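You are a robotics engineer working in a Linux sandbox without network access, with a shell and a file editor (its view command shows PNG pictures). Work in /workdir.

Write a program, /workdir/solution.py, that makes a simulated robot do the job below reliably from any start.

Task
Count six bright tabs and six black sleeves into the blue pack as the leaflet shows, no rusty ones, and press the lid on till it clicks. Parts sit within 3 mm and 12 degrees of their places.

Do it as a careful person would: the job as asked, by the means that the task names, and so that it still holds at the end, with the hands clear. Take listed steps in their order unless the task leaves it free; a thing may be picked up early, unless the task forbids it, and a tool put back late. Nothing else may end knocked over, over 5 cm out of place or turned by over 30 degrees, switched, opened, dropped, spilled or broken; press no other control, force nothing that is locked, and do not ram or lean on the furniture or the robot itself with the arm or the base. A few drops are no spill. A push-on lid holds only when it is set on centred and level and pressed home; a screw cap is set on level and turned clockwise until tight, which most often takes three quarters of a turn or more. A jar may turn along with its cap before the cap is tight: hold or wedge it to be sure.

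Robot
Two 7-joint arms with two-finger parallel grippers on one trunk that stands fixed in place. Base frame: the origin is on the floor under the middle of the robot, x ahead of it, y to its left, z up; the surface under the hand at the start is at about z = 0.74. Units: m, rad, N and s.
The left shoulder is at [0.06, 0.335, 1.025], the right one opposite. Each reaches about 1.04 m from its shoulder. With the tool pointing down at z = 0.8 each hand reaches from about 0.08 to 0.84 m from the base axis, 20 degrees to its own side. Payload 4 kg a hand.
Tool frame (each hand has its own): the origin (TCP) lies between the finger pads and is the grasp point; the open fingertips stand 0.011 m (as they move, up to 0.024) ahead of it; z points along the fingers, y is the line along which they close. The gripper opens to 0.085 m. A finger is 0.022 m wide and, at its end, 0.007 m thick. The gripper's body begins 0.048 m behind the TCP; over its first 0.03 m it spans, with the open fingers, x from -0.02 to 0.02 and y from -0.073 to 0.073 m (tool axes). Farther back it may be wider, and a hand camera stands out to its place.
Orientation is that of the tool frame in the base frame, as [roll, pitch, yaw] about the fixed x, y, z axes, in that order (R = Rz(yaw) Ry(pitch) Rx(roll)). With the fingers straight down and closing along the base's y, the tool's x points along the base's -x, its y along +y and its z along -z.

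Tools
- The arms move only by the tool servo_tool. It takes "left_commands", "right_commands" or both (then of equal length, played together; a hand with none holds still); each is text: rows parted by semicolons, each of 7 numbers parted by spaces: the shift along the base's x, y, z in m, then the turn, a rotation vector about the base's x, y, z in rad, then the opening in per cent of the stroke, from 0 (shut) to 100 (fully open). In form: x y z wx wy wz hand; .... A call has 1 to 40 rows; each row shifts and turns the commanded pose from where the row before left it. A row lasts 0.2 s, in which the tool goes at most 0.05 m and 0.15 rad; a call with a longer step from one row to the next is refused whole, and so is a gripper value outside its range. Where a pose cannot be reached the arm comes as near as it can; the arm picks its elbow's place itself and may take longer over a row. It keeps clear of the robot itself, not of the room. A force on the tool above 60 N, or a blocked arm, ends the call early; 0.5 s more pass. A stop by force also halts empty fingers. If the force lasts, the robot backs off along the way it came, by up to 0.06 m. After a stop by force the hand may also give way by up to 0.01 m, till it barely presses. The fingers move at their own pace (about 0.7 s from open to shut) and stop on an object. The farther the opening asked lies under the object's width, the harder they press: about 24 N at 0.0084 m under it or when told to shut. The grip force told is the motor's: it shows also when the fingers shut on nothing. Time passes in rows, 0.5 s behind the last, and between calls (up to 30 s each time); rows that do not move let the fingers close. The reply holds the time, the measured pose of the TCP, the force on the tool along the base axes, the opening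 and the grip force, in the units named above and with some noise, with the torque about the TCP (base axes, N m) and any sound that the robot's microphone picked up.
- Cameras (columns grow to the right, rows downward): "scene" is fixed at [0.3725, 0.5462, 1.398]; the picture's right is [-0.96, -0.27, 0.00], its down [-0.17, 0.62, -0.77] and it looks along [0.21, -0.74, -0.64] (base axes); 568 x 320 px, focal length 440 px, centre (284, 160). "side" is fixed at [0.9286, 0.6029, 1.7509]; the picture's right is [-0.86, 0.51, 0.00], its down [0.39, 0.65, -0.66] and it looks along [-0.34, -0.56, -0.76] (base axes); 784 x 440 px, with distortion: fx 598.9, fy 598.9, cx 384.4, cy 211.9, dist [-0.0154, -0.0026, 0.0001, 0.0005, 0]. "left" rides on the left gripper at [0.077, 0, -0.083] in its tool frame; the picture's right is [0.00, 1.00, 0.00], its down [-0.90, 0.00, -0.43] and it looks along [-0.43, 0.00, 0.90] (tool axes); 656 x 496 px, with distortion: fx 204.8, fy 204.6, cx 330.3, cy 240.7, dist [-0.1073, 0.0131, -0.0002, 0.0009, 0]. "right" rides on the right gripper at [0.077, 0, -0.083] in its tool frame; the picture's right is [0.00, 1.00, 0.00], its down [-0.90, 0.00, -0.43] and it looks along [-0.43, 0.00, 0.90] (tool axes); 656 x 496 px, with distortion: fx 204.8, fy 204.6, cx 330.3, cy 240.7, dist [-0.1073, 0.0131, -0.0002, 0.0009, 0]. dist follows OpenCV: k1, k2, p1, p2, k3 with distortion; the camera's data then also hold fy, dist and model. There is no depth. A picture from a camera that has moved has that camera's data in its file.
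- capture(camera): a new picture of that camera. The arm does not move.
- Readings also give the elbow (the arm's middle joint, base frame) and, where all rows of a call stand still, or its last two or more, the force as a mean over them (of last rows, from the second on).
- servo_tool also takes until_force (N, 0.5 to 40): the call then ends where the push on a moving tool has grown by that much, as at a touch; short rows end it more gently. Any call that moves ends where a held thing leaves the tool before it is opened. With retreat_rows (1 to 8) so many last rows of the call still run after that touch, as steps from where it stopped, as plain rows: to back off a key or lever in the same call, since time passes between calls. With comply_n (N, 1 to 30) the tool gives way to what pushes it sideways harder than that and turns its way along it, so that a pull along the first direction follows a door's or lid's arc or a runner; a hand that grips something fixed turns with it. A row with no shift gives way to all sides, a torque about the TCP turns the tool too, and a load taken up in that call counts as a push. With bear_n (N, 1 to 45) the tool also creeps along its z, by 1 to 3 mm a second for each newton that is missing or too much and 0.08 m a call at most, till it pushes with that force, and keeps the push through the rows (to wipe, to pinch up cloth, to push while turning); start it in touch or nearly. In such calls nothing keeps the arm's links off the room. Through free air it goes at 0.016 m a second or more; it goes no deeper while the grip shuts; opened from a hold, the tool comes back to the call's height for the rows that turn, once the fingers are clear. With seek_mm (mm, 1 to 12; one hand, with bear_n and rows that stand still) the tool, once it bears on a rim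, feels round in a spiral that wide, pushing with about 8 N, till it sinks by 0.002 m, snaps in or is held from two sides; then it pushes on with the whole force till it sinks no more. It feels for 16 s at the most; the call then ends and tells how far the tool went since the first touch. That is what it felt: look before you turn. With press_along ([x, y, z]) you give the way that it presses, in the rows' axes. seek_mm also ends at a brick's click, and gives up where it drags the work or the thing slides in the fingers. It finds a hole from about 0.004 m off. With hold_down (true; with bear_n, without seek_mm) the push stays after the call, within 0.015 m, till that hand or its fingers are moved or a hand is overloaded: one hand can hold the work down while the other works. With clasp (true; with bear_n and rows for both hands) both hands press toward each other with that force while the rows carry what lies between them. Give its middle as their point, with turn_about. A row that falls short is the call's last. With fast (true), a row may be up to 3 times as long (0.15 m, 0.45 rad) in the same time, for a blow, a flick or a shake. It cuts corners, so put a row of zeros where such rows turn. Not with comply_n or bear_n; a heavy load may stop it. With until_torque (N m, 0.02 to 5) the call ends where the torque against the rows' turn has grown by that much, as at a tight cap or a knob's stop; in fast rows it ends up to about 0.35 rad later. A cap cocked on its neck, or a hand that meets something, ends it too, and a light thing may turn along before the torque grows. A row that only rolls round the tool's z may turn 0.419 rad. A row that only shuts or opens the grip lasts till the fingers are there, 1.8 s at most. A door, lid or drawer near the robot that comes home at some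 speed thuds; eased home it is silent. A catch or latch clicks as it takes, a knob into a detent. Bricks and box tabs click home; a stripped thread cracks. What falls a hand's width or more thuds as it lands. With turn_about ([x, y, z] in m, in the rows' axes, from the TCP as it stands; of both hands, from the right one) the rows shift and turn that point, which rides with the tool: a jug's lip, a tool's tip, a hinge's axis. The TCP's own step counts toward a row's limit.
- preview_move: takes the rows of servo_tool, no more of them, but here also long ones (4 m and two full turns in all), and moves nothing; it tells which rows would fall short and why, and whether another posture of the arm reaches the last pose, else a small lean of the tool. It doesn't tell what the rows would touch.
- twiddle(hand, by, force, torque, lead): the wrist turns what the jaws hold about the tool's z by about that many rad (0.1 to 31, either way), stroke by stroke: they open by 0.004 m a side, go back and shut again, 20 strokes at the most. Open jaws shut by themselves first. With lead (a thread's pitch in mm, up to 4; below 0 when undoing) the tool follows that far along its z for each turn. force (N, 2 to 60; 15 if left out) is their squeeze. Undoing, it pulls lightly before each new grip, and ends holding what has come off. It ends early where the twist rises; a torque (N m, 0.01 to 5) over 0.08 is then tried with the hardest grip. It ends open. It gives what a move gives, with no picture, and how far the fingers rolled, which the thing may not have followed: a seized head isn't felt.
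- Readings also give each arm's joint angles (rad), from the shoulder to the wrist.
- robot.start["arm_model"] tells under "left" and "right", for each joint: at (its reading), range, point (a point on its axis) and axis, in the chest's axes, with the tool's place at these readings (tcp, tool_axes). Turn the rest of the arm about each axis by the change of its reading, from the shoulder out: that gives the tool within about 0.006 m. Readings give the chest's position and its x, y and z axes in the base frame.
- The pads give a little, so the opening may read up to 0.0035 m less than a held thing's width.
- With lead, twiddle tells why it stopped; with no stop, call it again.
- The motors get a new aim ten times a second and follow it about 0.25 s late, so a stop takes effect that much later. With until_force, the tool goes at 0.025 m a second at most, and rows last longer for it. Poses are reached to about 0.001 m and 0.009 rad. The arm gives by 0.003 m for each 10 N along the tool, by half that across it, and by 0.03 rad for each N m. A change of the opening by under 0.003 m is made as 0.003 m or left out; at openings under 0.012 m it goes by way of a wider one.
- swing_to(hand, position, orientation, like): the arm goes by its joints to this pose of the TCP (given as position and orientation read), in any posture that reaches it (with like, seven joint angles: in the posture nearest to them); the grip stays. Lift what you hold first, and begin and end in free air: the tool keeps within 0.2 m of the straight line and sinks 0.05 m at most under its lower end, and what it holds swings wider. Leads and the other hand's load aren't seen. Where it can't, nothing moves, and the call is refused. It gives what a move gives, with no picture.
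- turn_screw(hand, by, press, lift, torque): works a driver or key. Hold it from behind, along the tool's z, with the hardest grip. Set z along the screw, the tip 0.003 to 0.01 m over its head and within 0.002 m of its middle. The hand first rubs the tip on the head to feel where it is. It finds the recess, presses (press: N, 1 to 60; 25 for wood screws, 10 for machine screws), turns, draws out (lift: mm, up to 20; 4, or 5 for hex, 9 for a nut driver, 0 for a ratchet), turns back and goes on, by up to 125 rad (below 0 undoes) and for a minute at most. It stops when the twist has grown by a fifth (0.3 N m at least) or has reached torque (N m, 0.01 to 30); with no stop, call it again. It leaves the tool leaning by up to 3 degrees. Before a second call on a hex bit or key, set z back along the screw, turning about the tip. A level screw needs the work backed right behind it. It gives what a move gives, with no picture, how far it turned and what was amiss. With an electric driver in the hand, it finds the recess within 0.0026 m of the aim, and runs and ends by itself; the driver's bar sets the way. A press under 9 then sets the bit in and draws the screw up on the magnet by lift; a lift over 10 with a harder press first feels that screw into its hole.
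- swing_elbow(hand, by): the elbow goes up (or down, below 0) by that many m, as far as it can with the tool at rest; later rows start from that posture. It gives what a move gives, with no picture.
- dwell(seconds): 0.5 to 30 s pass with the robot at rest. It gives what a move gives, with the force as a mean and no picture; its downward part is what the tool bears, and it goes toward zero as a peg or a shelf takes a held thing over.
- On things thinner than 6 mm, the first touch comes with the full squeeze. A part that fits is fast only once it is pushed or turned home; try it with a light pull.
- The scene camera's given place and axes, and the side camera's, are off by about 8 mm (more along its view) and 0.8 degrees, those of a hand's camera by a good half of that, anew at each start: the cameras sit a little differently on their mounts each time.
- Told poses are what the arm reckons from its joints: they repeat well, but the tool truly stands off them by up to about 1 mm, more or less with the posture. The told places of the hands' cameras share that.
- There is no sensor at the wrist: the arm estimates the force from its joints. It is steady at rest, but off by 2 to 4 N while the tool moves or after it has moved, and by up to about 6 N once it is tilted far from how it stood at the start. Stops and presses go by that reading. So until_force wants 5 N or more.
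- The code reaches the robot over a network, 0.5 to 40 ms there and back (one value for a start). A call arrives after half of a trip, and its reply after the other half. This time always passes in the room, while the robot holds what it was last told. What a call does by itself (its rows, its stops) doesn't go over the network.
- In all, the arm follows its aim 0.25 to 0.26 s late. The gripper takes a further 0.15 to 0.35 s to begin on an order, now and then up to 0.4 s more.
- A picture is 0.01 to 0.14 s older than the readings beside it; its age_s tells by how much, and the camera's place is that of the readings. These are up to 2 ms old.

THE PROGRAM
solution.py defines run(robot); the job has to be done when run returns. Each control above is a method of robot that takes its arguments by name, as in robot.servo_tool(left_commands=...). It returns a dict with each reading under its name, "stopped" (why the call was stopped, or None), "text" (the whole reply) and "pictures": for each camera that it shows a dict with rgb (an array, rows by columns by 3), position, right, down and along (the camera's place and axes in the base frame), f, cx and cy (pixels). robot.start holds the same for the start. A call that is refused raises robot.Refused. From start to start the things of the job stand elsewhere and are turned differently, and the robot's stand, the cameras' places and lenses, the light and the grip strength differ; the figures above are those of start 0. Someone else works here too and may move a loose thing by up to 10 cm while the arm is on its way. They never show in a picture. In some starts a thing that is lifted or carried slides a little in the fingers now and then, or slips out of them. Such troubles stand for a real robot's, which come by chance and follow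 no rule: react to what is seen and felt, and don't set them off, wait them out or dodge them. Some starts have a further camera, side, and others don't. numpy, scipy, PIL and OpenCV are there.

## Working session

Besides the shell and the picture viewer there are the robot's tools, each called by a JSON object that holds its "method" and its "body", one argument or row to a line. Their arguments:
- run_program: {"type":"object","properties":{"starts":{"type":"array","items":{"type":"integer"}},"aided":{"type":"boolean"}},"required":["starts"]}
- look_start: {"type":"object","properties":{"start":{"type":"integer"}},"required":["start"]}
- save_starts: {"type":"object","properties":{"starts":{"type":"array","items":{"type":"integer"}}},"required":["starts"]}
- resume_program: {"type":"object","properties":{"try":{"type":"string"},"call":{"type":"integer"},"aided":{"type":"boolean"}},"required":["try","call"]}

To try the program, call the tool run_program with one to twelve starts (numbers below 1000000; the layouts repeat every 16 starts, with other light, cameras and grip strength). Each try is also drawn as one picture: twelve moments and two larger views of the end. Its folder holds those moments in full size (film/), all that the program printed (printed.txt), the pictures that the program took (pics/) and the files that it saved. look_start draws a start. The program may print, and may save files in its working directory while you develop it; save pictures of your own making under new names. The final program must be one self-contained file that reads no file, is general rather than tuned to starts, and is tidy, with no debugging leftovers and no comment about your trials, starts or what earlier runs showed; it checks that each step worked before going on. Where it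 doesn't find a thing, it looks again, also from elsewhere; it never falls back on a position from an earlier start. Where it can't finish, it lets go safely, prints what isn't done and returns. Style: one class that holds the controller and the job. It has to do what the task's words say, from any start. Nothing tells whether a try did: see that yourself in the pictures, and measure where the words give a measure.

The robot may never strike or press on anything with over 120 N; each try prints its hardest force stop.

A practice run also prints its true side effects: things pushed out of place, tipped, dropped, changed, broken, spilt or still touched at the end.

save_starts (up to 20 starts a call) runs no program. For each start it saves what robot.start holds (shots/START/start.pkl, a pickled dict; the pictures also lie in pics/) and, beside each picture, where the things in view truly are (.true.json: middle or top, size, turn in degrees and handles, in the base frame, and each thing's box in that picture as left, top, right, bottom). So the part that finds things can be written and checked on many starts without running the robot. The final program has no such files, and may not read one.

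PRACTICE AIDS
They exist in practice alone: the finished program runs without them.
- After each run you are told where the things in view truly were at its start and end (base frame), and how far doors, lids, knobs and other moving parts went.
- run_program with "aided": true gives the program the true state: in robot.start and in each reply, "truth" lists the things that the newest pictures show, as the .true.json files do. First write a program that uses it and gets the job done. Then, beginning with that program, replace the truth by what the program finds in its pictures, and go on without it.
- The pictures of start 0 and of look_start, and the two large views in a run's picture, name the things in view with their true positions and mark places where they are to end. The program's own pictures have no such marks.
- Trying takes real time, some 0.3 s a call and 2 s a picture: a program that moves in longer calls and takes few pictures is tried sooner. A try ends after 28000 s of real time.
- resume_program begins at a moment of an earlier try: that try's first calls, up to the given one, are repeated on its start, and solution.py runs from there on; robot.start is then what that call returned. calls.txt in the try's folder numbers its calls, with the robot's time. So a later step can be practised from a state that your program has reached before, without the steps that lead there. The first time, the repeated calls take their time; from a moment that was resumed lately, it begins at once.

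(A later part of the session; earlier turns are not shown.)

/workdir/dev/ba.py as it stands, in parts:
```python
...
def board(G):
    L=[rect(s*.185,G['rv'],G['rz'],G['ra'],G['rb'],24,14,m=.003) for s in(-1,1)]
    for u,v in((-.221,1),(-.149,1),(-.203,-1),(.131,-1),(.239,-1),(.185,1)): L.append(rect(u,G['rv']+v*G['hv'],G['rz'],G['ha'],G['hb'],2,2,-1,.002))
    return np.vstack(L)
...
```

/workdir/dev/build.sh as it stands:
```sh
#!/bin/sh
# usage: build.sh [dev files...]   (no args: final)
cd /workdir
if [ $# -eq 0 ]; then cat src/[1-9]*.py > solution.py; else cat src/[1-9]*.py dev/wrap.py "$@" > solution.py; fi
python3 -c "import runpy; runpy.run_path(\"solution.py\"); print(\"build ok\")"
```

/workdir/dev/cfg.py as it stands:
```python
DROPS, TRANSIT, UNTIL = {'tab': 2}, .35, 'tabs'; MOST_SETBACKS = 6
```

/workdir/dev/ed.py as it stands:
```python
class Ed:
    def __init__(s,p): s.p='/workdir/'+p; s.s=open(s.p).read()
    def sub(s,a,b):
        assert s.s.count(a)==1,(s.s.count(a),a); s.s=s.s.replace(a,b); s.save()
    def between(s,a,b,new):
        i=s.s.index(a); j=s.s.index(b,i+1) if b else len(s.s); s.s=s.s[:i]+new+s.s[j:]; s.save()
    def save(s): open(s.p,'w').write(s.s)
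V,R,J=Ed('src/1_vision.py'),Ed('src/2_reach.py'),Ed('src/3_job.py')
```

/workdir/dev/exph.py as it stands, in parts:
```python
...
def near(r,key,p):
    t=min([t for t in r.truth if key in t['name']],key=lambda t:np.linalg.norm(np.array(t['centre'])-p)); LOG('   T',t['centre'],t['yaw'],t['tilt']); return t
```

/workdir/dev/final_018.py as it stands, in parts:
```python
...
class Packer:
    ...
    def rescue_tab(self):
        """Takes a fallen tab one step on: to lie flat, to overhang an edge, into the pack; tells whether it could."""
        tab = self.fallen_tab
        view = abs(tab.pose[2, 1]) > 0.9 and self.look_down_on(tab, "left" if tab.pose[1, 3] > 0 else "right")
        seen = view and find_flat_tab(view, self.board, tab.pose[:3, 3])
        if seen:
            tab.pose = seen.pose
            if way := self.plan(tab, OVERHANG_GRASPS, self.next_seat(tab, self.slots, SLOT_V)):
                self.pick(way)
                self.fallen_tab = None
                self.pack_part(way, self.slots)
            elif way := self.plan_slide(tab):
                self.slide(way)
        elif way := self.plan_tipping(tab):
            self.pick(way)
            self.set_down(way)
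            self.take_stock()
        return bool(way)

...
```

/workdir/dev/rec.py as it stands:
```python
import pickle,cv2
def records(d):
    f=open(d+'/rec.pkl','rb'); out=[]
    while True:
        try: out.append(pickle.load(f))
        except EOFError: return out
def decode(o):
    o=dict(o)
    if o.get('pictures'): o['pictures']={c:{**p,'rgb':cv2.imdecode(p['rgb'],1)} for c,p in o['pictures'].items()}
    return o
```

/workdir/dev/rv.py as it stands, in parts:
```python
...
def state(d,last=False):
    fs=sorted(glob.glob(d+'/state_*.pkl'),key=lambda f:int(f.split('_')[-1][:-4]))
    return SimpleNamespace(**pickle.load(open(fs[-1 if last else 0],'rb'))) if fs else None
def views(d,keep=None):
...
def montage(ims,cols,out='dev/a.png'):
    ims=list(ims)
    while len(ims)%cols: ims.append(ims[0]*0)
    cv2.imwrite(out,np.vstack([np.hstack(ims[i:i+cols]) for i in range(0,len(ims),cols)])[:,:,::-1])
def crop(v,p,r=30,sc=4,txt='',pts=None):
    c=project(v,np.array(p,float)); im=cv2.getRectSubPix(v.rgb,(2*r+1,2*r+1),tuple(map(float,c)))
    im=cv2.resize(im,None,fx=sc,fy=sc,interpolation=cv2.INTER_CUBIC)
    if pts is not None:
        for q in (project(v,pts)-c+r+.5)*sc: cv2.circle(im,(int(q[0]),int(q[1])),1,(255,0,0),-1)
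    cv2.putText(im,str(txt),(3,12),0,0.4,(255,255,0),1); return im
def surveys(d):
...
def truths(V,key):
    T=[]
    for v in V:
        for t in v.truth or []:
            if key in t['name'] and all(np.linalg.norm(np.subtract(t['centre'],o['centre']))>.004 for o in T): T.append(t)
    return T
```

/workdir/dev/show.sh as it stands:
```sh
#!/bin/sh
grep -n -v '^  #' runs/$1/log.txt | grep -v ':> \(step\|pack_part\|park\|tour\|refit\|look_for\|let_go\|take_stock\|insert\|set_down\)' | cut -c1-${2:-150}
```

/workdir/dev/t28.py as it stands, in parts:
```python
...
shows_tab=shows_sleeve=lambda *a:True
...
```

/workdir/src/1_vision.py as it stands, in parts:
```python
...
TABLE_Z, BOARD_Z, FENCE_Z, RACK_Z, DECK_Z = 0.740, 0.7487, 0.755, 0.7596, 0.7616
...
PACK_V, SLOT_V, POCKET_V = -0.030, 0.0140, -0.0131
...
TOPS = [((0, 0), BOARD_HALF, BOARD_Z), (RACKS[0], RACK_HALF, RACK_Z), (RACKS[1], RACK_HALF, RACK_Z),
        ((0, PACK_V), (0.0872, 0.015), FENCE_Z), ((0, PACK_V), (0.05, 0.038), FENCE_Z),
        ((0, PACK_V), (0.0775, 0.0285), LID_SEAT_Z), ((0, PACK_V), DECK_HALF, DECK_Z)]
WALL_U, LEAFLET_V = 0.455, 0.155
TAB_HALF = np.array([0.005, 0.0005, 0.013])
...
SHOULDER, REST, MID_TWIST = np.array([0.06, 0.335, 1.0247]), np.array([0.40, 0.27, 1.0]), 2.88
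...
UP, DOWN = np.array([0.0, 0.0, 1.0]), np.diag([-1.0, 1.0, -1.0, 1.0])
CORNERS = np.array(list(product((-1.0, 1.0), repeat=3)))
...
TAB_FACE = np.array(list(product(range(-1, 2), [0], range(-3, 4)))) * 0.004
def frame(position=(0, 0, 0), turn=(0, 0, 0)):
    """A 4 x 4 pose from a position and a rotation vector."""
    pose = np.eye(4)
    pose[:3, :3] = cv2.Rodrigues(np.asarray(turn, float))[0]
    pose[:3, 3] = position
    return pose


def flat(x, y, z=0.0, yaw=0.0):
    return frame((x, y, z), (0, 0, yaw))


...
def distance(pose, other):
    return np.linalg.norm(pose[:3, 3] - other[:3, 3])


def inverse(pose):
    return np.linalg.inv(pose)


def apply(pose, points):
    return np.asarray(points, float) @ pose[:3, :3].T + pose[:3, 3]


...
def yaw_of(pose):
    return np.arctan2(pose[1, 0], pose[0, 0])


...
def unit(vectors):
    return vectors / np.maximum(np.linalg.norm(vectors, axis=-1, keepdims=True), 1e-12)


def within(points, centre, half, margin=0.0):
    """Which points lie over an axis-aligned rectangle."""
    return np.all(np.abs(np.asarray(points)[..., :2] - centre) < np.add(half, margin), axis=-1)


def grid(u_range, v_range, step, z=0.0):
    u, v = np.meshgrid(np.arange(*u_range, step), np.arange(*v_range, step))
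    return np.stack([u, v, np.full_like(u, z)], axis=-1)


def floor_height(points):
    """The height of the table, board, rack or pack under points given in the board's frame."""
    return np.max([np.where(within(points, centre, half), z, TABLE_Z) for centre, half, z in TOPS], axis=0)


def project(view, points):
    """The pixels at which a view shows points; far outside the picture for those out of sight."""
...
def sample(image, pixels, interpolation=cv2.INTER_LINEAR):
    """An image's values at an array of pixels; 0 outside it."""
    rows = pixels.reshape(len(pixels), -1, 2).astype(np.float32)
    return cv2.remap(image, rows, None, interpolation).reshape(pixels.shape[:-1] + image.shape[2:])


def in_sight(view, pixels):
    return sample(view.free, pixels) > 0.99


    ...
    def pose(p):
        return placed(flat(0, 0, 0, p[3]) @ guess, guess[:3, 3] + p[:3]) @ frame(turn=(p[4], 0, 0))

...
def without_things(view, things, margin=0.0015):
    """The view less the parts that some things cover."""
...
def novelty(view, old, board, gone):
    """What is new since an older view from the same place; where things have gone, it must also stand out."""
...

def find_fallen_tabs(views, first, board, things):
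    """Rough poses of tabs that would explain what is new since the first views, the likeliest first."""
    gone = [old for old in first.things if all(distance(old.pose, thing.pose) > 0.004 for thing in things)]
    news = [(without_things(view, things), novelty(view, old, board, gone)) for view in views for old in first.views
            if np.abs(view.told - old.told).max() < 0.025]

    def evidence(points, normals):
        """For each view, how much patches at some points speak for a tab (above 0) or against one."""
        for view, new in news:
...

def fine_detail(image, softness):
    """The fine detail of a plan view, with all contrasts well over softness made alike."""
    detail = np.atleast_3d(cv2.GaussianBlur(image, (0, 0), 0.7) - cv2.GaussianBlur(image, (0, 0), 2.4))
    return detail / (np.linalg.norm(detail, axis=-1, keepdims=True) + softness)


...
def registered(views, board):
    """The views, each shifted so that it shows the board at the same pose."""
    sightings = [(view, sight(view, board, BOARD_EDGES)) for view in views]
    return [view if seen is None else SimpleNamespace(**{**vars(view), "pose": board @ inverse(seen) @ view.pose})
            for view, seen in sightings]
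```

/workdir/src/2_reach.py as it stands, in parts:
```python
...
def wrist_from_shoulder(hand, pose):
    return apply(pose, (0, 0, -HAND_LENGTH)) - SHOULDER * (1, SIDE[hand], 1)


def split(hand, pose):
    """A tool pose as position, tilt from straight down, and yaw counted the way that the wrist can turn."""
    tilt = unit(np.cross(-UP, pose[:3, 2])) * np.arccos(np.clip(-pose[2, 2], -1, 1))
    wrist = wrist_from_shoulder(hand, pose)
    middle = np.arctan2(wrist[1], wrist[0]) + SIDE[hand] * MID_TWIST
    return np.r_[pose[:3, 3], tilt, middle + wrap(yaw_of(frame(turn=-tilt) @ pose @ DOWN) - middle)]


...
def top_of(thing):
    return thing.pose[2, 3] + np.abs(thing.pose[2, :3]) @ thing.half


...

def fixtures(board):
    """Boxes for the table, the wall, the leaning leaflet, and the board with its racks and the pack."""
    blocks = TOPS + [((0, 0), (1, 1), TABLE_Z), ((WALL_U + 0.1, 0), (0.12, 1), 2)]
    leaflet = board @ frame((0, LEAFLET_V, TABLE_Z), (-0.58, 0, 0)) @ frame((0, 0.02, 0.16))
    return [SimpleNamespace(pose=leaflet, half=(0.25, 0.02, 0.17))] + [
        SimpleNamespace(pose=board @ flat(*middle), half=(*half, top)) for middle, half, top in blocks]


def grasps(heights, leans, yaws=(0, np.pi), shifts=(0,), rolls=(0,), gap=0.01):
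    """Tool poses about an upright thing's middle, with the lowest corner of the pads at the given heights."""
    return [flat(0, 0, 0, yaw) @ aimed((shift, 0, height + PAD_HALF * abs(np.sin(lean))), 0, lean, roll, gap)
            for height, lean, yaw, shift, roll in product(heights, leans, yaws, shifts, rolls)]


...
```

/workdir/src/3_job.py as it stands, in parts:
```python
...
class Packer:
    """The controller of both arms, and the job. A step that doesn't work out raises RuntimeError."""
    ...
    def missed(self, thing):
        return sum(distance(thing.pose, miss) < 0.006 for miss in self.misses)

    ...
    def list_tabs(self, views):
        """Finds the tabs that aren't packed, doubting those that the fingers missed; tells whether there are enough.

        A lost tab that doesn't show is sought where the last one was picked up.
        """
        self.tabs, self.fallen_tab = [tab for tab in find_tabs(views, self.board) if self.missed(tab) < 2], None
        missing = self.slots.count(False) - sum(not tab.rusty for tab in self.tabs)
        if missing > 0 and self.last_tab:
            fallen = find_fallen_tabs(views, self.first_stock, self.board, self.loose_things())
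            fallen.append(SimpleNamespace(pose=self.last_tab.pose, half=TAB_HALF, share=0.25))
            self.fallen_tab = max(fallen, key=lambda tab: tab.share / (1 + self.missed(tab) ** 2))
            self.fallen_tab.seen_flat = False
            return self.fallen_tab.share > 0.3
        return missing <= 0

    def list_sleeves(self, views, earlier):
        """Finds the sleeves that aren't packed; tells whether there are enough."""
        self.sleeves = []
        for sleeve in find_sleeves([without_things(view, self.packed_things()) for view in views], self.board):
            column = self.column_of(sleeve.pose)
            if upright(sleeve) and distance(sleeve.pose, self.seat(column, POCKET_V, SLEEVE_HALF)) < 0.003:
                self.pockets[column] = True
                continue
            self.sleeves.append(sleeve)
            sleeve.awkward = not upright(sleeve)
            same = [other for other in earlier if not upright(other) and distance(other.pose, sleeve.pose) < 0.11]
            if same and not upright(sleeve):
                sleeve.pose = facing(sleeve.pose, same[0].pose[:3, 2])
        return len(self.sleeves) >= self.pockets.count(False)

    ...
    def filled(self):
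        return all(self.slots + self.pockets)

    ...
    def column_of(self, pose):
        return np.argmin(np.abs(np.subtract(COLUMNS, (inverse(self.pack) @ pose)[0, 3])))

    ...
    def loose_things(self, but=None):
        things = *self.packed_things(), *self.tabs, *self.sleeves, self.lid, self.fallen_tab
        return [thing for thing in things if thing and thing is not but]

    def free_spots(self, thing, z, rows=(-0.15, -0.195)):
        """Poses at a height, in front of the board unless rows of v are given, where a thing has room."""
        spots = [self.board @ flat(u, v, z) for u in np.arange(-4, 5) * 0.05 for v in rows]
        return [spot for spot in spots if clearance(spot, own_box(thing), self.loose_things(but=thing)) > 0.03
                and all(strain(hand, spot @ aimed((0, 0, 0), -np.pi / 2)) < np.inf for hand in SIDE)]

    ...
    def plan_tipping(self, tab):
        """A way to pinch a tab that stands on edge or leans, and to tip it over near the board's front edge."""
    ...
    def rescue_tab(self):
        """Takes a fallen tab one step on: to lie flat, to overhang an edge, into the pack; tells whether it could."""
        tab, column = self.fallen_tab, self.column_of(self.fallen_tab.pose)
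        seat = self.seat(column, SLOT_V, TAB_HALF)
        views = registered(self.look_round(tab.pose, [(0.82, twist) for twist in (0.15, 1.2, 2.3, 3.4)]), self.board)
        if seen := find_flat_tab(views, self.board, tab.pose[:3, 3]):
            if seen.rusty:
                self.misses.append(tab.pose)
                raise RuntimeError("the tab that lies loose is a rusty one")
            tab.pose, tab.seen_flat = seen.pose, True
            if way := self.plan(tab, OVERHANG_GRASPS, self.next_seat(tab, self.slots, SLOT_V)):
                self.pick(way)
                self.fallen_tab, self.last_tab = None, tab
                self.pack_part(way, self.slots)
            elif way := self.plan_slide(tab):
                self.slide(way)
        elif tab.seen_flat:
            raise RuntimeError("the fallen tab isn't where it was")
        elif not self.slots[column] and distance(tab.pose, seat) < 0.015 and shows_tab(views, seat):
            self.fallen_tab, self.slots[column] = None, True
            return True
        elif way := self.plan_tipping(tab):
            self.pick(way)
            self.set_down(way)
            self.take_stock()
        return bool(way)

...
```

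View /workdir/runs/025_start76/film.png

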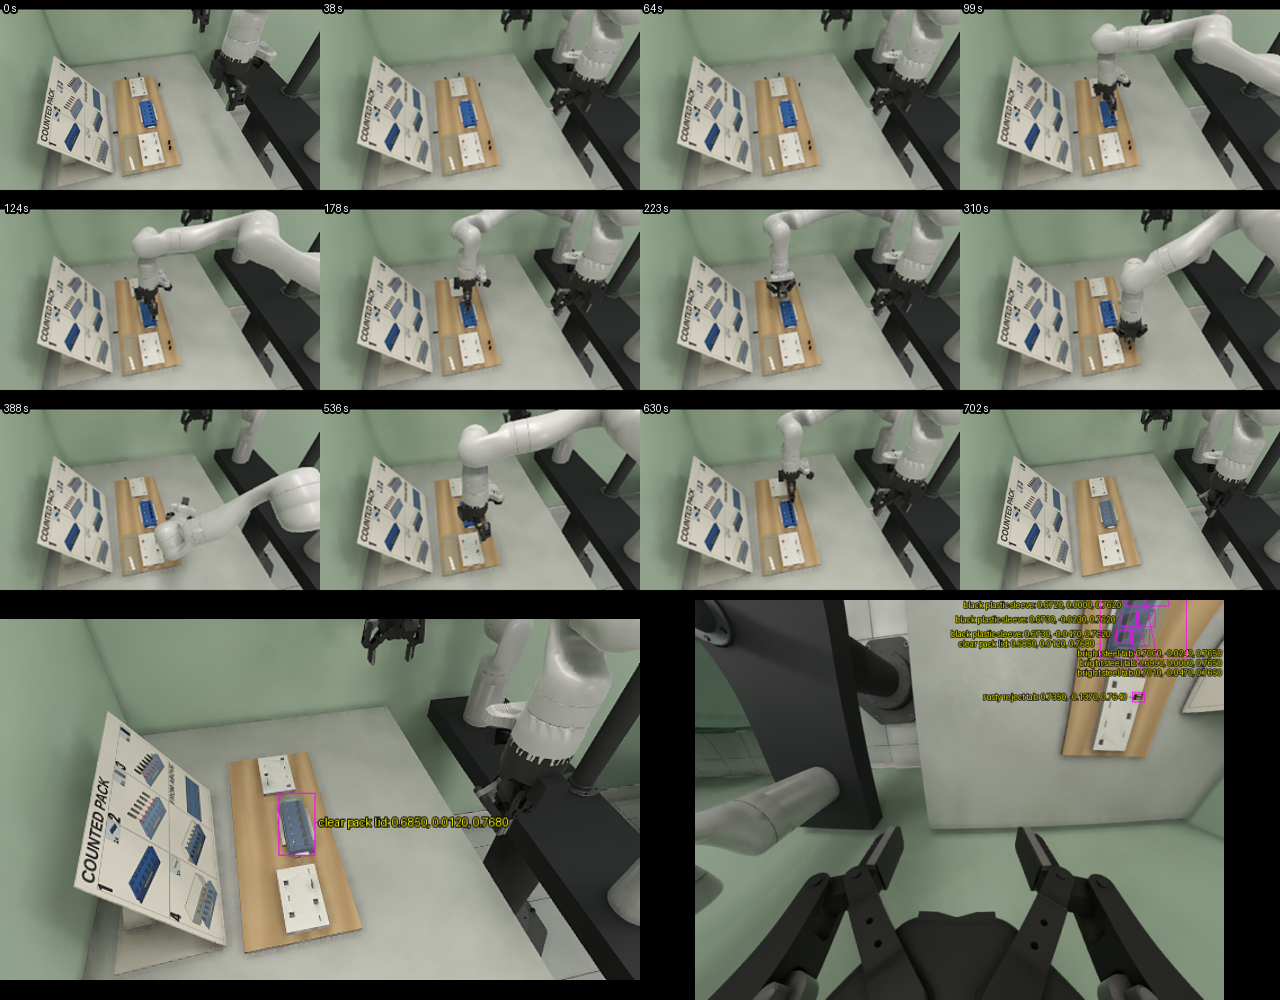

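```bash
cd /workdir && cat > dev/t53.py <<'E'
exec(open('dev/rv.py').read())
for d in sorted(glob.glob('runs/025_*'))+sorted(glob.glob('runs/020_*')):
    B=state(d).board; rows=[]
    for n,(name,kw,o) in enumerate(records(d)):
        if 'right_elbow' in o:
            T=frame(o['right_position'],Rotation.from_euler('xyz',o['right_orientation']).as_rotvec()); w=wrist_from_shoulder('right',T); e=np.array(o['right_elbow'])
            rows.append((n,WALL_U-apply(inverse(B),e)[0],(e-SHOULDER*(1,-1,1))@unit(np.cross(w,UP)),T[:3,2]@unit(np.cross(w,UP))))
    r=np.array(rows); i=np.argmin(r[3:,1])+3; j=np.argmax(r[3:,2])+3
    print(d[5:],'shoulder %.3f start %.3f'%(WALL_U-apply(inverse(B),SHOULDER*(1,-1,1))[0],r[0,1]),'min',r[i].round(3).tolist(),'maxdev',r[j].round(3).tolist(),'med %.3f'%np.median(r[:,2]))
E
python3 dev/t53.py; cat > dev/t54.py <<'E'
exec(open('dev/rv.py').read())
d='runs/'+sys.argv[1]; lo,hi=int(sys.argv[2]),int(sys.argv[3]); B=state(d).board; V=views(d,range(lo,hi+1)); p=np.array(eval(sys.argv[4]))/1000
last=None
for n,v in V.items():
    s=' '.join('%s(%.0f,%.0f,%.0f,y%.0f,t%d)'%(t['name'].split()[-1][:3],*(apply(inverse(B),t['centre'])*1000),t['yaw']-np.degrees(yaw_of(B)),t['tilt']) for t in v.truth or [] if np.linalg.norm(apply(inverse(B),t['centre'])-p)<.022)
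    if s!=last and s: print(n,s); last=s
ns=[n for n in V if sample(V[n].free,project(V[n],apply(B,p[None])))[0]>.5]
ns=sorted(sorted(ns,key=lambda n:np.linalg.norm(V[n].pose[:3,3]-apply(B,p)))[:int(sys.argv[5]) if sys.argv[5:] else 8])
montage([crop(V[n],apply(B,p),45,3,n) for n in ns],4)
E
python3 dev/t54.py 025_start73 270 344 "(-58,-30,765)"
```

```text
025_start65 shoulder 0.183 start 0.172 min [30.0, 0.156, 0.061, 0.001] maxdev [30.0, 0.156, 0.061, 0.001] med -0.006
025_start66 shoulder 0.154 start 0.148 min [391.0, 0.087, 0.12, 0.006] maxdev [479.0, 0.173, 0.13, -0.002] med 0.027
025_start67 shoulder 0.128 start 0.122 min [275.0, 0.132, 0.006, 0.001] maxdev [233.0, 0.222, 0.075, -0.004] med 0.002
025_start68 shoulder 0.169 start 0.081 min [30.0, 0.16, 0.053, 0.005] maxdev [274.0, 0.207, 0.095, -0.002] med 0.004
025_start69 shoulder 0.154 start 0.105 min [30.0, 0.155, 0.05, -0.0] maxdev [30.0, 0.155, 0.05, -0.0] med 0.002
025_start70 shoulder 0.207 start 0.209 min [30.0, 0.172, 0.056, 0.0] maxdev [253.0, 0.213, 0.104, -0.002] med 0.005
025_start71 shoulder 0.232 start 0.201 min [30.0, 0.181, 0.057, -0.004] maxdev [279.0, 0.233, 0.095, 0.004] med 0.003
025_start72 shoulder 0.127 start 0.084 min [324.0, 0.138, 0.004, -0.004] maxdev [203.0, 0.254, 0.056, 0.001] med -0.001
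025_start73 shoulder 0.211 start 0.074 min [1521.0, 0.122, 0.108, 0.003] maxdev [1521.0, 0.122, 0.108, 0.003] med 0.014
025_start74 shoulder 0.185 start 0.048 min [191.0, 0.161, 0.057, -0.001] maxdev [239.0, 0.231, 0.076, 0.001] med 0.005
025_start75 shoulder 0.159 start 0.049 min [38.0, 0.089, 0.052, -0.005] maxdev [38.0, 0.089, 0.052, -0.005] med 0.000
025_start76 shoulder 0.124 start 0.084 min [347.0, 0.048, 0.033, -0.805] maxdev [30.0, 0.141, 0.05, -0.002] med -0.000
020_start49 shoulder 0.184 start 0.166 min [30.0, 0.156, 0.062, 0.001] maxdev [269.0, 0.312, 0.064, 0.007] med -0.006
020_start50 shoulder 0.154 start 0.130 min [30.0, 0.143, 0.061, -0.001] maxdev [264.0, 0.184, 0.116, -0.004] med 0.007
020_start51 shoulder 0.128 start 0.082 min [498.0, 0.07, 0.126, -0.0] maxdev [498.0, 0.07, 0.126, -0.0] med 0.019
020_start53 shoulder 0.154 start 0.074 min [30.0, 0.154, 0.051, 0.001] maxdev [30.0, 0.154, 0.051, 0.001] med -0.001
020_start54 shoulder 0.207 start 0.182 min [445.0, 0.101, 0.074, -0.001] maxdev [214.0, 0.249, 0.097, -0.001] med 0.011
020_start56 shoulder 0.127 start 0.099 min [30.0, 0.139, 0.054, -0.001] maxdev [232.0, 0.234, 0.062, 0.002] med 0.002
020_start57 shoulder 0.211 start 0.084 min [263.0, 0.128, 0.102, -0.003] maxdev [263.0, 0.128, 0.102, -0.003] med 0.019
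020_start58 shoulder 0.184 start 0.055 min [164.0, 0.162, -0.006, -0.001] maxdev [174.0, 0.257, 0.063, 0.002] med 0.001
020_start61 shoulder 0.192 start 0.084 min [30.0, 0.163, 0.059, 0.001] maxdev [308.0, 0.216, 0.096, -0.0] med 0.009
020_start62 shoulder 0.156 start 0.104 min [30.0, 0.146, 0.06, 0.001] maxdev [30.0, 0.146, 0.06, 0.001] med -0.009
020_start63 shoulder 0.207 start 0.304 min [267.0, 0.091, 0.09, -0.005] maxdev [281.0, 0.159, 0.207, -0.805] med 0.003
020_start64 shoulder 0.169 start 0.061 min [30.0, 0.155, 0.056, 0.002] maxdev [271.0, 0.192, 0.114, 0.0] med 0.003
273 tab(-57,-16,765,y-0,t0) sle(-57,-43,762,y180,t0)
```

View /workdir/dev/a.png

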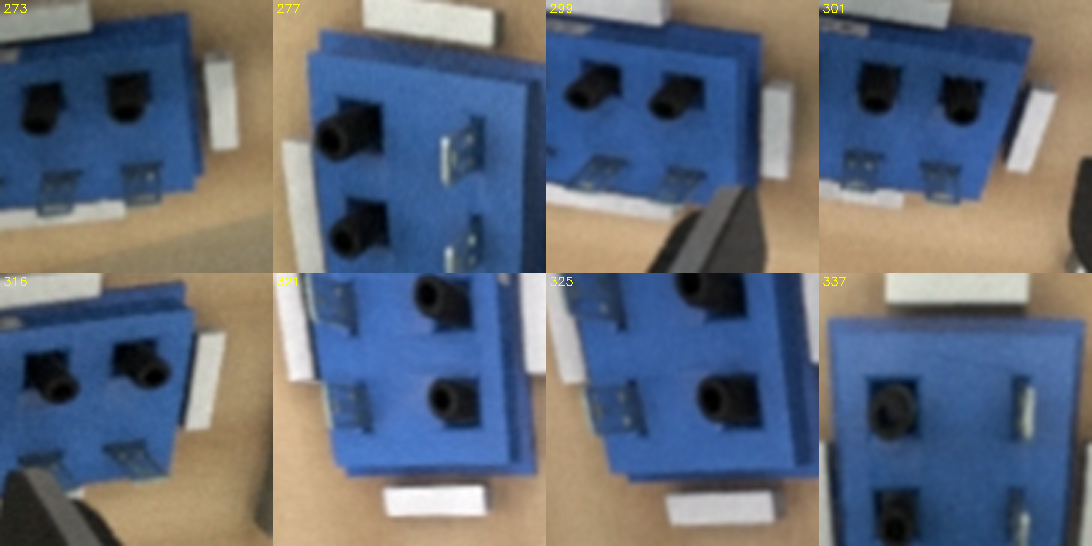

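```bash
cd /workdir && ls runs/025_start66/state_* | sed 's/.*_//' | sort -n | tr '\n' ' '; python3 dev/t54.py 025_start66 119 572 "(-62,-19,770)" 400 | head; sh dev/show.sh 025_start66 140 | awk -F: '$1>650' | grep 'stock\|flat\|!!'; cat > dev/t55.py <<'E'
exec(open('dev/rv.py').read())
def load(d,n):
    c=Packer(SimpleNamespace(start={})); vars(c).update(pickle.load(open(f'runs/{d}/state_{n}.pkl','rb'))); return c
if __name__=='__main__':
    c=load(sys.argv[1],sys.argv[2]); tab=c.fallen_tab
    print((inverse(c.board)@tab.pose).round(3))
    print(len(c.free_spots(tab, BOARD_Z + top_of(tab) - tab.pose[2, 3] + 0.007, [-0.085])),[(apply(inverse(c.board),s.pose[:3,3])*1000).round() for s in c.sleeves])
    print(c.plan_tipping(tab))
E
python3 dev/t55.py 025_start66 $(ls runs/025_start66/state_* | sed 's/.*_//;s/.pkl//' | sort -n | awk '$1>140' | head -1)
```

```text
41.pkl 58.pkl 78.pkl 96.pkl 110.pkl 118.pkl 154.pkl 163.pkl 177.pkl 211.pkl 220.pkl 222.pkl 239.pkl 273.pkl 282.pkl 284.pkl 301.pkl 335.pkl 344.pkl 346.pkl 366.pkl 400.pkl 410.pkl 412.pkl 430.pkl 447.pkl 459.pkl 480.pkl 571.pkl 123 tab(-66,-20,775,y0,t0)
177 tab(-67,-20,775,y0,t0)
[[-0.99  0.11  0.02 -0.07]
 [-0.11 -0.99 -0.04 -0.02]
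 [ 0.01 -0.04  1.    0.78]
 [ 0.    0.    0.    1.  ]]
3 [array([214., -81., 759.]), array([-143.,  -88.,  759.]), array([-174., -107.,  759.]), array([  -5., -103.,  759.]), array([-104.,  -12.,  759.]), array([ 65., 144., 750.])]
namespace(thing=namespace(pose=array([[-0.09, -1.  , -0.04,  0.59],
       [ 1.  , -0.09, -0.02,  0.02],
       [ 0.01, -0.04,  1.  ,  0.78],
       [ 0.  ,  0.  ,  0.  ,  1.  ]]), half=array([0.01, 0.  , 0.01]), share=np.float64(1.6195763971680208), seen_flat=False), hand='right', hold=array([[ 1.  , -0.  , -0.01,  0.  ],
       [-0.  , -1.  ,  0.04, -0.  ],
       [-0.01, -0.04, -1.  ,  0.02],
       [ 0.  ,  0.  ,  0.  ,  1.  ]]), gap=0.018, goal=array([[ 1.  ,  0.02, -0.  ,  0.52],
       [-0.02,  0.92,  0.38, -0.09],
       [ 0.01, -0.38,  0.92,  0.77],
       [ 0.  ,  0.  ,  0.  ,  1.  ]]), first=np.float64(0.36416743159365234), cost=np.float64(3.878070204681568))
```

```bash
cd /workdir && sed -n 213,252p runs/025_start66/log.txt | cut -c1-170; sed -n '715,$p' runs/025_start66/log.txt | grep -v '^  #\|tour\|park' | cut -c1-150 | tail -32
```

```text
= stock RbR 001111000000 (214.1,-80.7,759.2,y171 s0.99) (-143.0,-87.7,759.2,y137 s0.98) (-173.9,-106.6,759.2,y164 s0.96) (-5.0,-103.4,759.2,y130 s0.95) (-104.0,-11.8,759.
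> step
> rescue_tab
> tour left
> park right
  #155 servo r t=240.1 [0.3994, -0.2703, 0.9996] F [-0.6, 1.8, 1.6] gap 0.0848 0.1   
  #156 servo l t=243.2 [0.5871, 0.0199, 0.8193] F [-1.0, -0.4, -0.2] gap 0.0852 0.0   
  #157 capture left 
  #158 servo l t=246.1 [0.5867, 0.0199, 0.8197] F [-1.1, -0.6, -0.5] gap 0.0852 0.0   
  #159 capture left 
  #160 servo l t=248.9 [0.5859, 0.0195, 0.8209] F [-0.2, -0.1, -1.0] gap 0.0852 0.0   
  #161 capture left 
  #162 servo l t=251.7 [0.5861, 0.0199, 0.8199] F [0.3, -0.2, -1.4] gap 0.0852 0.1   
  #163 capture left 
= flat None (-65.5,-19.9,775,y0,t0)
> step
  #164 servo l t=272.4 [0.6249, 0.139, 0.8148] F [-0.8, -0.1, -1.0] gap 0.0072 0.1   
  #165 capture left 
> pick left cost0.9 lean0/0 (-185.1,14.9,764.4,y-0 s0.00)
  #166 servo l t=273.4 [0.6233, 0.1386, 0.8103] F [0.8, -0.8, -0.2] gap 0.0072 0.1   
  #167 servo l t=275.6 [0.6227, 0.1389, 0.7899] F [-1.1, -0.7, -0.4] gap 0.0072 0.0 {'until_force': 6}  
= left -0.4
  #168 servo l t=277.1 [0.6236, 0.1383, 0.79] F [-1.37, -0.15, -1.37] gap 0.0008 33.2   
> pack_part left cost0.9 lean0/0 (-185.1,14.9,764.4,y-0 s0.00)
> insert left cost0.9 lean0/0 (-185.1,14.9,764.4,y-0 s0.00)
  #169 servo l t=278.6 [0.6232, 0.1384, 0.8105] F [-0.8, 0.3, -2.4] gap 0.0008 33.4   
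  #170 servo l t=280.7 [0.5884, -0.0106, 0.8203] F [0.5, -0.1, -1.5] gap 0.0008 32.9   
  #171 capture left 
  #172 servo l t=281.9 [0.5885, -0.0098, 0.808] F [-0.5, -0.3, -0.4] gap 0.0008 32.7   
  #173 servo l t=285.5 [0.5889, -0.0094, 0.7908] F [-0.6, -0.6, 0.0] gap 0.0008 33.3 {'until_force': 6} stopped in row 15 (left hand): FORCE 
= left 0.2
  #174 servo l t=287.0 [0.5889, -0.0094, 0.7908] F [-0.37, -0.45, -0.39] gap 0.014 0.1   
  #175 servo l t=288.9 [0.5887, -0.0095, 0.8255] F [-0.8, -2.3, -2.0] gap 0.014 0.2   
> tour left
  #176 servo l t=292.3 [0.5715, -0.0089, 0.8194] F [-0.7, -1.3, -0.6] gap 0.0852 0.0   
  #177 capture left 
= packed (-36.6,-16.2,765,y0,t0)
> step
> make_room no bright tab was found within reach
!! step no bright tab was found within reach
= left -0.3
= packed (59.1,-45.1,762,y0,t0)
> step
> pick_lid right cost0.9 lean0/0 (-41.4,67.8,765.0,y162 s0.93)
> pick right cost0.9 lean0/0 (-41.2,68.2,765.9,y162 s0.93)
= left -0.5
= lid (-41.2,68.2,765.9,y162 s0.93) (-41.4,67.7,765,y162,t0)
> insert right cost0.9 lean0/0 (-41.2,68.2,765.9,y162 s0.93)
= left 5.7
= left 5.7
= left 8.9
= left 9.5
= left 9.8
= left 5.6
= left 8.8
= left 9.4
= left 9.7
= left 6.0
= left 9.4
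= left 9.6
= left 8.9
= left 5.1
> press_lid right
= left 4.6
= left 1.7
> let_go
```

```bash
cd /workdir && for f in runs/*/log.txt; do n=$(grep -c 'held thing left' $f); [ $n -gt 0 ] && grep -m2 -B1 'held thing left' $f | grep '^  #' | sed 's/ F \[[^]]*\]//; s/servo //; s/stopped in//; s/(.*//; s/{.*}//' | tr '\n' ' ' | sed "s|^|$(dirname $f | cut -c6-) |" | cut -c1-250 && echo; done | grep -v '^$' | head -50; ls runs | wc -l
```

```text
010_start0   #56 r t=91.9 [0.6401, -0.3029, 0.8095] gap 0.0008 16.7      #57 r t=93.1 [0.6365, -0.2717, 0.8506] gap 0.0 16.8   row 4  
011_start12   #337 r t=517.4 [0.6931, -0.2871, 0.7988] gap 0.0 28.9   row 5  
011_start15   #392 r t=620.6 [0.4221, 0.0603, 0.7807] gap 0.0097 39.3      #393 r t=622.0 [0.4221, 0.0605, 0.7739] gap 0.0 28.7   row 6    #467 r t=739.6 [0.4232, 0.1101, 0.7975] gap 0.0085 39.5      #468 r t=740.8 [0.4392, 0.0871, 0.8507] gap 0.0 31
011_start3   #82 l t=131.5 [0.5904, 0.1386, 0.8107] gap 0.0 19.6   row 5    #121 r t=179.7 [0.598, -0.1614, 0.8106] gap 0.0 21.4   row 5  
011_start7   #233 r t=384.3 [0.4803, -0.1415, 0.7979] gap 0.0081 42.0      #234 r t=386.5 [0.5599, -0.117, 0.8505] gap 0.0 33.8   row 10  
011_start8   #89 r t=152.7 [0.6524, -0.2151, 0.8099] gap 0.0009 35.5      #90 r t=154.0 [0.6597, -0.1759, 0.8499] gap 0.0 34.6   row 4    #269 r t=432.9 [0.6434, -0.3267, 0.7986] gap 0.0084 43.0      #270 r t=434.5 [0.6478, -0.2129, 0.8495] gap 0.0 3
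012_start10   #44 r t=83.3 [0.6515, -0.3056, 0.7895] gap 0.0008 21.0      #45 r t=85.0 [0.6509, -0.3055, 0.8095] gap 0.0 22.9   row 5  
012_start9   #60 r t=107.0 [0.692, -0.3547, 0.7896] gap 0.0008 21.9      #61 r t=108.5 [0.6924, -0.3546, 0.8098] gap 0.0 23.3   row 5  
013_start5   #30 r t=308.0 [0.6291, -0.083, 0.7734] gap 0.0184 0.3      #31 r t=310.1 [0.6307, -0.0824, 0.7744] gap 0.0051 0.1   row 3    #40 r t=330.6 [0.6333, -0.0801, 0.7756] gap 0.0184 0.6      #41 r t=332.1 [0.6339, -0.0807, 0.7766] gap 0.0 0.1 
019_start48   #95 r t=155.8 [0.5902, -0.283, 0.8156] gap 0.0007 28.8      #96 r t=156.9 [0.6008, -0.2247, 0.8305] gap 0.0 25.8   row 4  
020_start51   #93 l t=155.8 [0.5863, 0.2463, 0.8106] gap 0.0 30.7   row 5    #155 l t=241.3 [0.5898, 0.1387, 0.8094] gap 0.0008 30.0      #156 l t=242.7 [0.6071, 0.0563, 0.8314] gap 0.0 29.7   row 4  
020_start61   #110 l t=184.1 [0.6176, 0.124, 0.8102] gap 0.0 32.0   row 5  
021_start48   #99 r t=154.5 [0.606, -0.1796, 0.8013] gap 0.0007 28.6      #100 r t=157.0 [0.5795, -0.0372, 0.8304] gap 0.0 28.9   row 10    #150 r t=229.1 [0.6394, -0.3036, 0.8096] gap 0.0007 28.3      #151 r t=230.2 [0.635, -0.2499, 0.8316] gap 0.0 
024_start2   #379 l t=705.5 [0.5175, -0.1362, 0.8079] gap 0.002 20.3      #380 l t=709.0 [0.5174, -0.1361, 0.7826] gap 0.002 18.9   row 14  
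024_start51   #180 l t=292.2 [0.6382, 0.1925, 0.816] gap 0.0008 30.6      #181 l t=294.1 [0.6112, 0.0423, 0.8248] gap 0.0 30.0   row 8  
025_start66   #117 l t=185.8 [0.5742, 0.1942, 0.8101] gap 0.0008 33.0      #118 l t=187.9 [0.5885, -0.011, 0.8203] gap 0.0 29.2   row 9  
025_start73   #283 r t=470.0 [0.7533, -0.1052, 0.8031] gap 0.0556 15.4      #284 r t=472.8 [0.4801, 0.0318, 0.7986] gap 0.0489 0.1   row 12    #1116 r t=1646.2 [0.5367, 0.1111, 0.8045] gap 0.0496 0.1   row 11  
025_start74   #163 r t=271.2 [0.6806, -0.4255, 0.7983] gap 0.0079 22.5      #164 r t=272.8 [0.6646, -0.2632, 0.831] gap 0.0 19.0   row 7  
99
```

```bash
cd /workdir && cat > dev/t56.py <<'E'
exec(open('dev/rv.py').read())
rows=[]
for d in sorted(glob.glob('runs/025_*'))+sorted(glob.glob('runs/020_*'))+sorted(glob.glob('runs/024_*')):
    B=state(d).board
    for n,(name,kw,o) in enumerate(records(d)):
        if 'right_commands' in kw and 'right_elbow' in o:
            T=frame(o['right_position'],Rotation.from_euler('xyz',o['right_orientation']).as_rotvec()); w=wrist_from_shoulder('right',T); e=np.array(o['right_elbow']); out=unit(np.cross(w,UP))
            dev=(e-SHOULDER*(1,-1,1))@out; sp=split('right',T)
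            rows.append((dev,1,sp[6],np.arctan2(w[1],w[0]),T[:3,2]@out,np.linalg.norm(w),WALL_U-apply(inverse(B),e)[0],WALL_U-apply(inverse(B),e-dev*out)[0],WALL_U-apply(inverse(B),w+SHOULDER*(1,-1,1))[0],int(d.split('start')[1]),n))
r=np.array(rows); A=r[:,1:6]; c=np.linalg.lstsq(A,r[:,0],rcond=None)[0]; res=r[:,0]-A@c
print(c.round(3).tolist(),res.std().round(3),np.percentile(res,[.1,1,99,99.9]).round(3).tolist())
seen=set()
for x in r[np.argsort(r[:,6])]:
    k=(x[9],round(x[2],1))
    if k in seen: continue
    seen.add(k); print(np.delete(x,1).round(3).tolist())
    if len(seen)>16: break
E
python3 dev/t56.py
```

```text
[0.034, 0.029, 0.014, -0.116, 0.026] 0.028 [-0.109, -0.077, 0.069, 0.091]
[0.033, -1.53, -0.099, -0.805, 0.525, 0.048, 0.08, 0.06, 76.0, 347.0]
[0.126, -0.123, 0.242, -0.0, 0.557, 0.07, 0.193, 0.245, 51.0, 498.0]
[0.113, -0.275, 0.257, 0.003, 0.59, 0.083, 0.193, 0.256, 51.0, 496.0]
[0.12, -0.171, 0.164, 0.006, 0.512, 0.087, 0.205, 0.247, 66.0, 391.0]
[0.052, -0.309, 0.033, -0.005, 0.661, 0.089, 0.14, 0.124, 75.0, 38.0]
[0.09, -1.15, -0.091, -0.005, 0.53, 0.091, 0.18, 0.163, 63.0, 267.0]
[0.046, -1.566, 0.188, -0.002, 0.448, 0.093, 0.139, 0.184, 51.0, 515.0]
[0.109, -0.323, 0.17, -0.006, 0.549, 0.095, 0.202, 0.253, 66.0, 389.0]
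[0.074, -0.46, -0.33, -0.001, 0.34, 0.101, 0.173, 0.125, 54.0, 445.0]
[0.019, -1.52, 0.035, 0.002, 0.658, 0.121, 0.141, 0.125, 75.0, 40.0]
[0.108, -0.214, -0.006, 0.003, 0.584, 0.122, 0.23, 0.246, 73.0, 1521.0]
[0.007, -1.573, 0.182, -0.004, 0.447, 0.127, 0.133, 0.178, 76.0, 38.0]
[0.102, -0.215, -0.011, -0.003, 0.584, 0.128, 0.229, 0.244, 57.0, 263.0]
[0.006, -1.573, 0.191, 0.001, 0.448, 0.132, 0.138, 0.184, 67.0, 275.0]
[0.096, -0.205, 0.014, 0.001, 0.536, 0.132, 0.228, 0.246, 54.0, 481.0]
[0.061, -0.126, 0.245, 0.001, 0.557, 0.132, 0.192, 0.246, 67.0, 30.0]
[0.034, -1.568, 0.195, 0.006, 0.448, 0.134, 0.167, 0.228, 66.0, 401.0]
```

```bash
cd /workdir && python3 - <<'E'
exec(open('/workdir/dev/ed.py').read())
R.between('def fixtures','def grasps','''def fixtures(board):
    """Boxes for the table, the board and its fittings, the leaflet and the wall, higher up with room for the elbow."""
    blocks = TOPS + [((0, 0), (1, 1), TABLE_Z), ((WALL_U + 0.1, 0), (0.12, 1), 2)]
    boxes = [(flat(*middle), (*half, top)) for middle, half, top in blocks] + [
        (frame((0, LEAFLET_V, TABLE_Z), (-0.58, 0, 0)) @ frame((0, 0.02, 0.16)), (0.25, 0.02, 0.17)),
        (flat(WALL_U + 0.1, 0, 1.4), (0.165, 1, 0.5))]
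    return [SimpleNamespace(pose=board @ pose, half=half) for pose, half in boxes]


''')
V.between('def find_fallen_tabs','def fine_detail','''def find_fallen_tabs(views, first, board, things, seats):
    """Rough poses of tabs, at rest on something or in one of some seats, that would explain what is new."""
    gone = [old for old in first.things if all(distance(old.pose, thing.pose) > 0.004 for thing in things)]
    news = [(without_things(view, things), novelty(view, old, board, gone)) for view in views for old in first.views
            if np.abs(view.told - old.told).max() < 0.025]

    def evidence(points, normals):
        """For each view, how much patches at some points speak for a tab (above 0) or against one."""
        for view, new in news:
            ray, pixels = view.pose[:3, 3] - points, project(view, points)
            size = (0.15 / np.linalg.norm(ray, axis=-1)) ** 2 * (0.15 + np.abs(np.sum(unit(ray) * normals, axis=-1)))
            yield size * in_sight(view, pixels) * (sample(new, pixels) - 0.35)

    def rate(trials, resting=True):
        turns = Rotation.from_euler("ZXY", trials[:, 3:]).as_matrix()
        points = trials[:, None, :3] + TAB_FACE @ turns.transpose(0, 2, 1)
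        aloft, normals = points[..., 2] - floor_height(points), turns[:, None, :, 1] @ board[:3, :3].T
        each = np.mean(list(evidence(apply(board, points), normals)) * (aloft > -0.001), axis=-1)
        unsupported = np.maximum(np.abs(aloft.min(axis=1) - 0.0005) - 0.001, 0)
        return np.maximum(each, 0.3 * each).sum(axis=0) - 100 * resting * unsupported

    plan = grid((-0.33, 0.33), (-0.2, 0.14), 0.002)
    plan[..., 2] = floor_height(plan) + 0.003
    score = cv2.GaussianBlur(sum(np.maximum(each, 0) for each in evidence(apply(board, plan), UP)), (0, 0), 2.5)
    random, tabs = np.random.default_rng(0), []
    for seat in seats:
        trials = np.c_[apply(inverse(board) @ seat, 0.0005 * CORNERS), np.zeros_like(CORNERS)]
        tabs.append(SimpleNamespace(pose=seat, half=TAB_HALF, share=rate(trials, resting=False).max()))
    for _ in range(4):
        place, fits = plan[np.unravel_index(np.argmax(score), score.shape)], []
        score[within(plan, place[:2], (0.02, 0.02))] = 0
        for height, lie, spin in ((-0.0025, np.pi / 2, 0), (0.002, 0, np.pi / 2), (0.005, 0, 0)):
            spread = np.array([0.004, 0.004, 0.002, 0.5, 0.2, 0.3])
            trials = random.normal(np.r_[place + UP * height, 0, lie, spin], spread * (1, 1, 1, 6, 1, 1), (1200, 6))
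            for scale in 0.8 ** np.arange(3, 14):
                best = trials[np.argsort(-rate(trials))[:20]]
                trials = np.r_[best, np.repeat(best, 12, axis=0) + random.normal(size=(240, 6)) * spread * scale]
            fits.append((rate(best)[0], best[0]))
        share, p = max(fits, key=lambda found: found[0])
        pose = board @ frame(p[:3], Rotation.from_euler("ZXY", p[3:]).as_rotvec())
        tabs.append(SimpleNamespace(pose=pose, half=TAB_HALF, share=share))
    return tabs


''')
E
cat > dev/t57.py <<'E'
exec(open('dev/rv.py').read())
def ctl(st):
    c=Packer(SimpleNamespace(start={})); vars(c).update(vars(st)); return c
for d in ['runs/'+a for a in sys.argv[1:]]:
    S=surveys(d)
    if len(S)<2: continue
    V=views(d,S[0][0]); c0=ctl(S[0][1]); first=SimpleNamespace(views=registered(list(V.values()),c0.board),things=c0.loose_things()); done=set()
    for ns,st in S[1:]:
        c=ctl(st); key=tuple(c.slots)
        if key in done or c.filled(): continue
        done.add(key); vs=registered(list(views(d,ns).values()),c.board); T=truths(vs,'bright'); c.fallen_tab=None
        Tp=[np.array(t['centre']) for t in T]; out=[]
        seats=[c.seat(i,SLOT_V,TAB_HALF) for i in range(6)]; near=[min(np.linalg.norm(p-s[:3,3]) for p in Tp) for s in seats]
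        cols=[i for i in range(6) if near[i]<.003][-2:]+[i for i in range(6) if .003<near[i]<.02]
        for i in cols:
            c.slots=[bool(n<.003) for n in near]; c.slots[i]=False
            F=find_fallen_tabs(vs,first,c.board,c.loose_things(),[seats[i]])
            free=max([f.share for f in F[1:] if distance(f.pose,seats[i])<.025],default=0)
            out.append('%s %.2f/%.2f'%('in' if near[i]<.003 else 'OFF%.0f'%(near[i]*1000),F[0].share,free))
        print(d[5:],' '.join(out),flush=True)
E
(python3 dev/t57.py 025_start66 025_start74 024_start51 021_start1 021_start48 > dev/o1.txt 2>&1 &  python3 dev/t57.py 020_start51 020_start61 024_start1 024_start6 024_start4 024_start13 > dev/o2.txt 2>&1; wait); cat dev/o1.txt dev/o2.txt
```

```text
025_start66 in 1.25/1.25 in 1.00/0.85 OFF13 -0.04/1.58
025_start66 in 0.64/0.66 in 0.88/0.71 OFF12 0.12/1.76
025_start74 in 1.65/1.38 in 1.31/0.91
024_start51 in 1.14/0.94 in 0.97/0.67
024_start51 in 1.02/0.91 in 1.03/0.69
021_start1 OFF15 0.23/3.89 OFF14 0.18/3.89
021_start1 in 1.53/3.97 OFF15 0.22/3.01
021_start1 in 1.65/1.40 in 0.88/0.79 OFF15 0.33/2.60
021_start48 
021_start48 in 1.30/0.98 in 1.82/1.43
020_start51 in 1.40/1.19 in 1.00/0.82
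020_start51 in 0.91/0.95 in 0.96/0.68
020_start51 in 1.04/0.90 in 0.98/0.71
020_start61 in 1.53/1.49 in 1.08/0.93
024_start1 OFF12 0.11/1.56
024_start1 in 1.26/1.08 OFF10 0.07/1.78
024_start6 
024_start6 in 1.15/1.03 in 1.29/1.15
024_start4 
024_start4 in 1.74/1.48 in 1.12/0.97
024_start13 in 1.31/1.16
024_start13 in 1.23/1.08 in 1.12/0.91
024_start13 in 1.35/1.04 in 1.42/1.08
```

```bash
cd /workdir && python3 - <<'E'
exec(open('/workdir/dev/ed.py').read())
V.sub("share=rate(trials, resting=False).max()))","share=2 * rate(trials, resting=False).max()))")
J.between('''        if missing > 0 and self.last_tab:''','    def list_sleeves','''        if missing <= 0 or not self.last_tab:
            return missing <= 0
        empty = [self.seat(column, SLOT_V, TAB_HALF) for column, full in enumerate(self.slots) if not full]
        seats = [seat for seat in empty if shows_tab(views, seat)]
        fallen = find_fallen_tabs(views, self.first_stock, self.board, self.loose_things(), seats)
        fallen.append(SimpleNamespace(pose=self.last_tab.pose, half=TAB_HALF, share=0.25))
        likeliest = max(fallen, key=lambda tab: tab.share / (1 + self.missed(tab) ** 2))
        if any(likeliest.pose is seat for seat in seats):
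            self.slots[self.column_of(likeliest.pose)] = True
            return self.list_tabs(views)
        self.fallen_tab, likeliest.seen_flat = likeliest, False
        return likeliest.share > 0.3

''')
J.sub('''        tab, column = self.fallen_tab, self.column_of(self.fallen_tab.pose)
        seat = self.seat(column, SLOT_V, TAB_HALF)
''','''        tab = self.fallen_tab
''')
J.sub('''        elif not self.slots[column] and distance(tab.pose, seat) < 0.015 and shows_tab(views, seat):
            self.fallen_tab, self.slots[column] = None, True
            return True
''','')
E
python3 dev/t28.py 11 12 4 15 7 9 2>&1 | cut -c50-260; sh dev/build.sh dev/main.py dev/drop.py dev/cfg.py
```

```text
Sr:2.4 Sr:2.5 Sl:2.4 Sl:2.4 Sr17/17:4.7>st Sl:2.1 Lyl:1.0>st Lyl54/36:6.1>st Sr:2.6 LIDr11/11:3.5 2 s 1562
Sr:2.6 Sr:2.5 Sl:2.7 Sl:2.4 Lyl26/26:7.3>st Lyl54/36:6.1>st Sl:2.2 Lyr:1.9>st Lyr54/36:6.6>st Sr:2.3 LIDl5/5:2.6>st LIDl:0.9 2 s 1642
2.2 Sl:2.1 Sr:2.1 Sr:2.1 Sl9/9:2.9>st Sr:2.0 Lyr:1.5>st Lyl54/36:6.8>st Sr:1.8 LIDr:0.5 3 s 1525
11:3.7 Sr:1.9 Sr:1.9 Sr:2.3 Sr6/6:3.4 Sl6/6:4.0 Lyl26/26:6.2>st Lyl54/36:6.2>st Sr:2.2 LIDr:1.3 2 s 1413
2.5 Sl:2.4 Sr:2.0 Sr:2.5 Sr9/9:2.4>st Sr:1.9 Lyr60/30:8.3>st Sr:1.9 LIDr11/11:2.4 2 s 1389
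11:4.4 Sr:1.9 Sr:1.9 Sr:2.0 Sr:2.4 Sl6/6:4.3 Lyl60/30:8.3>st Sr:2.1 LIDr5/5:2.5>st LIDr:0.3 2 s 1429
build ok
```

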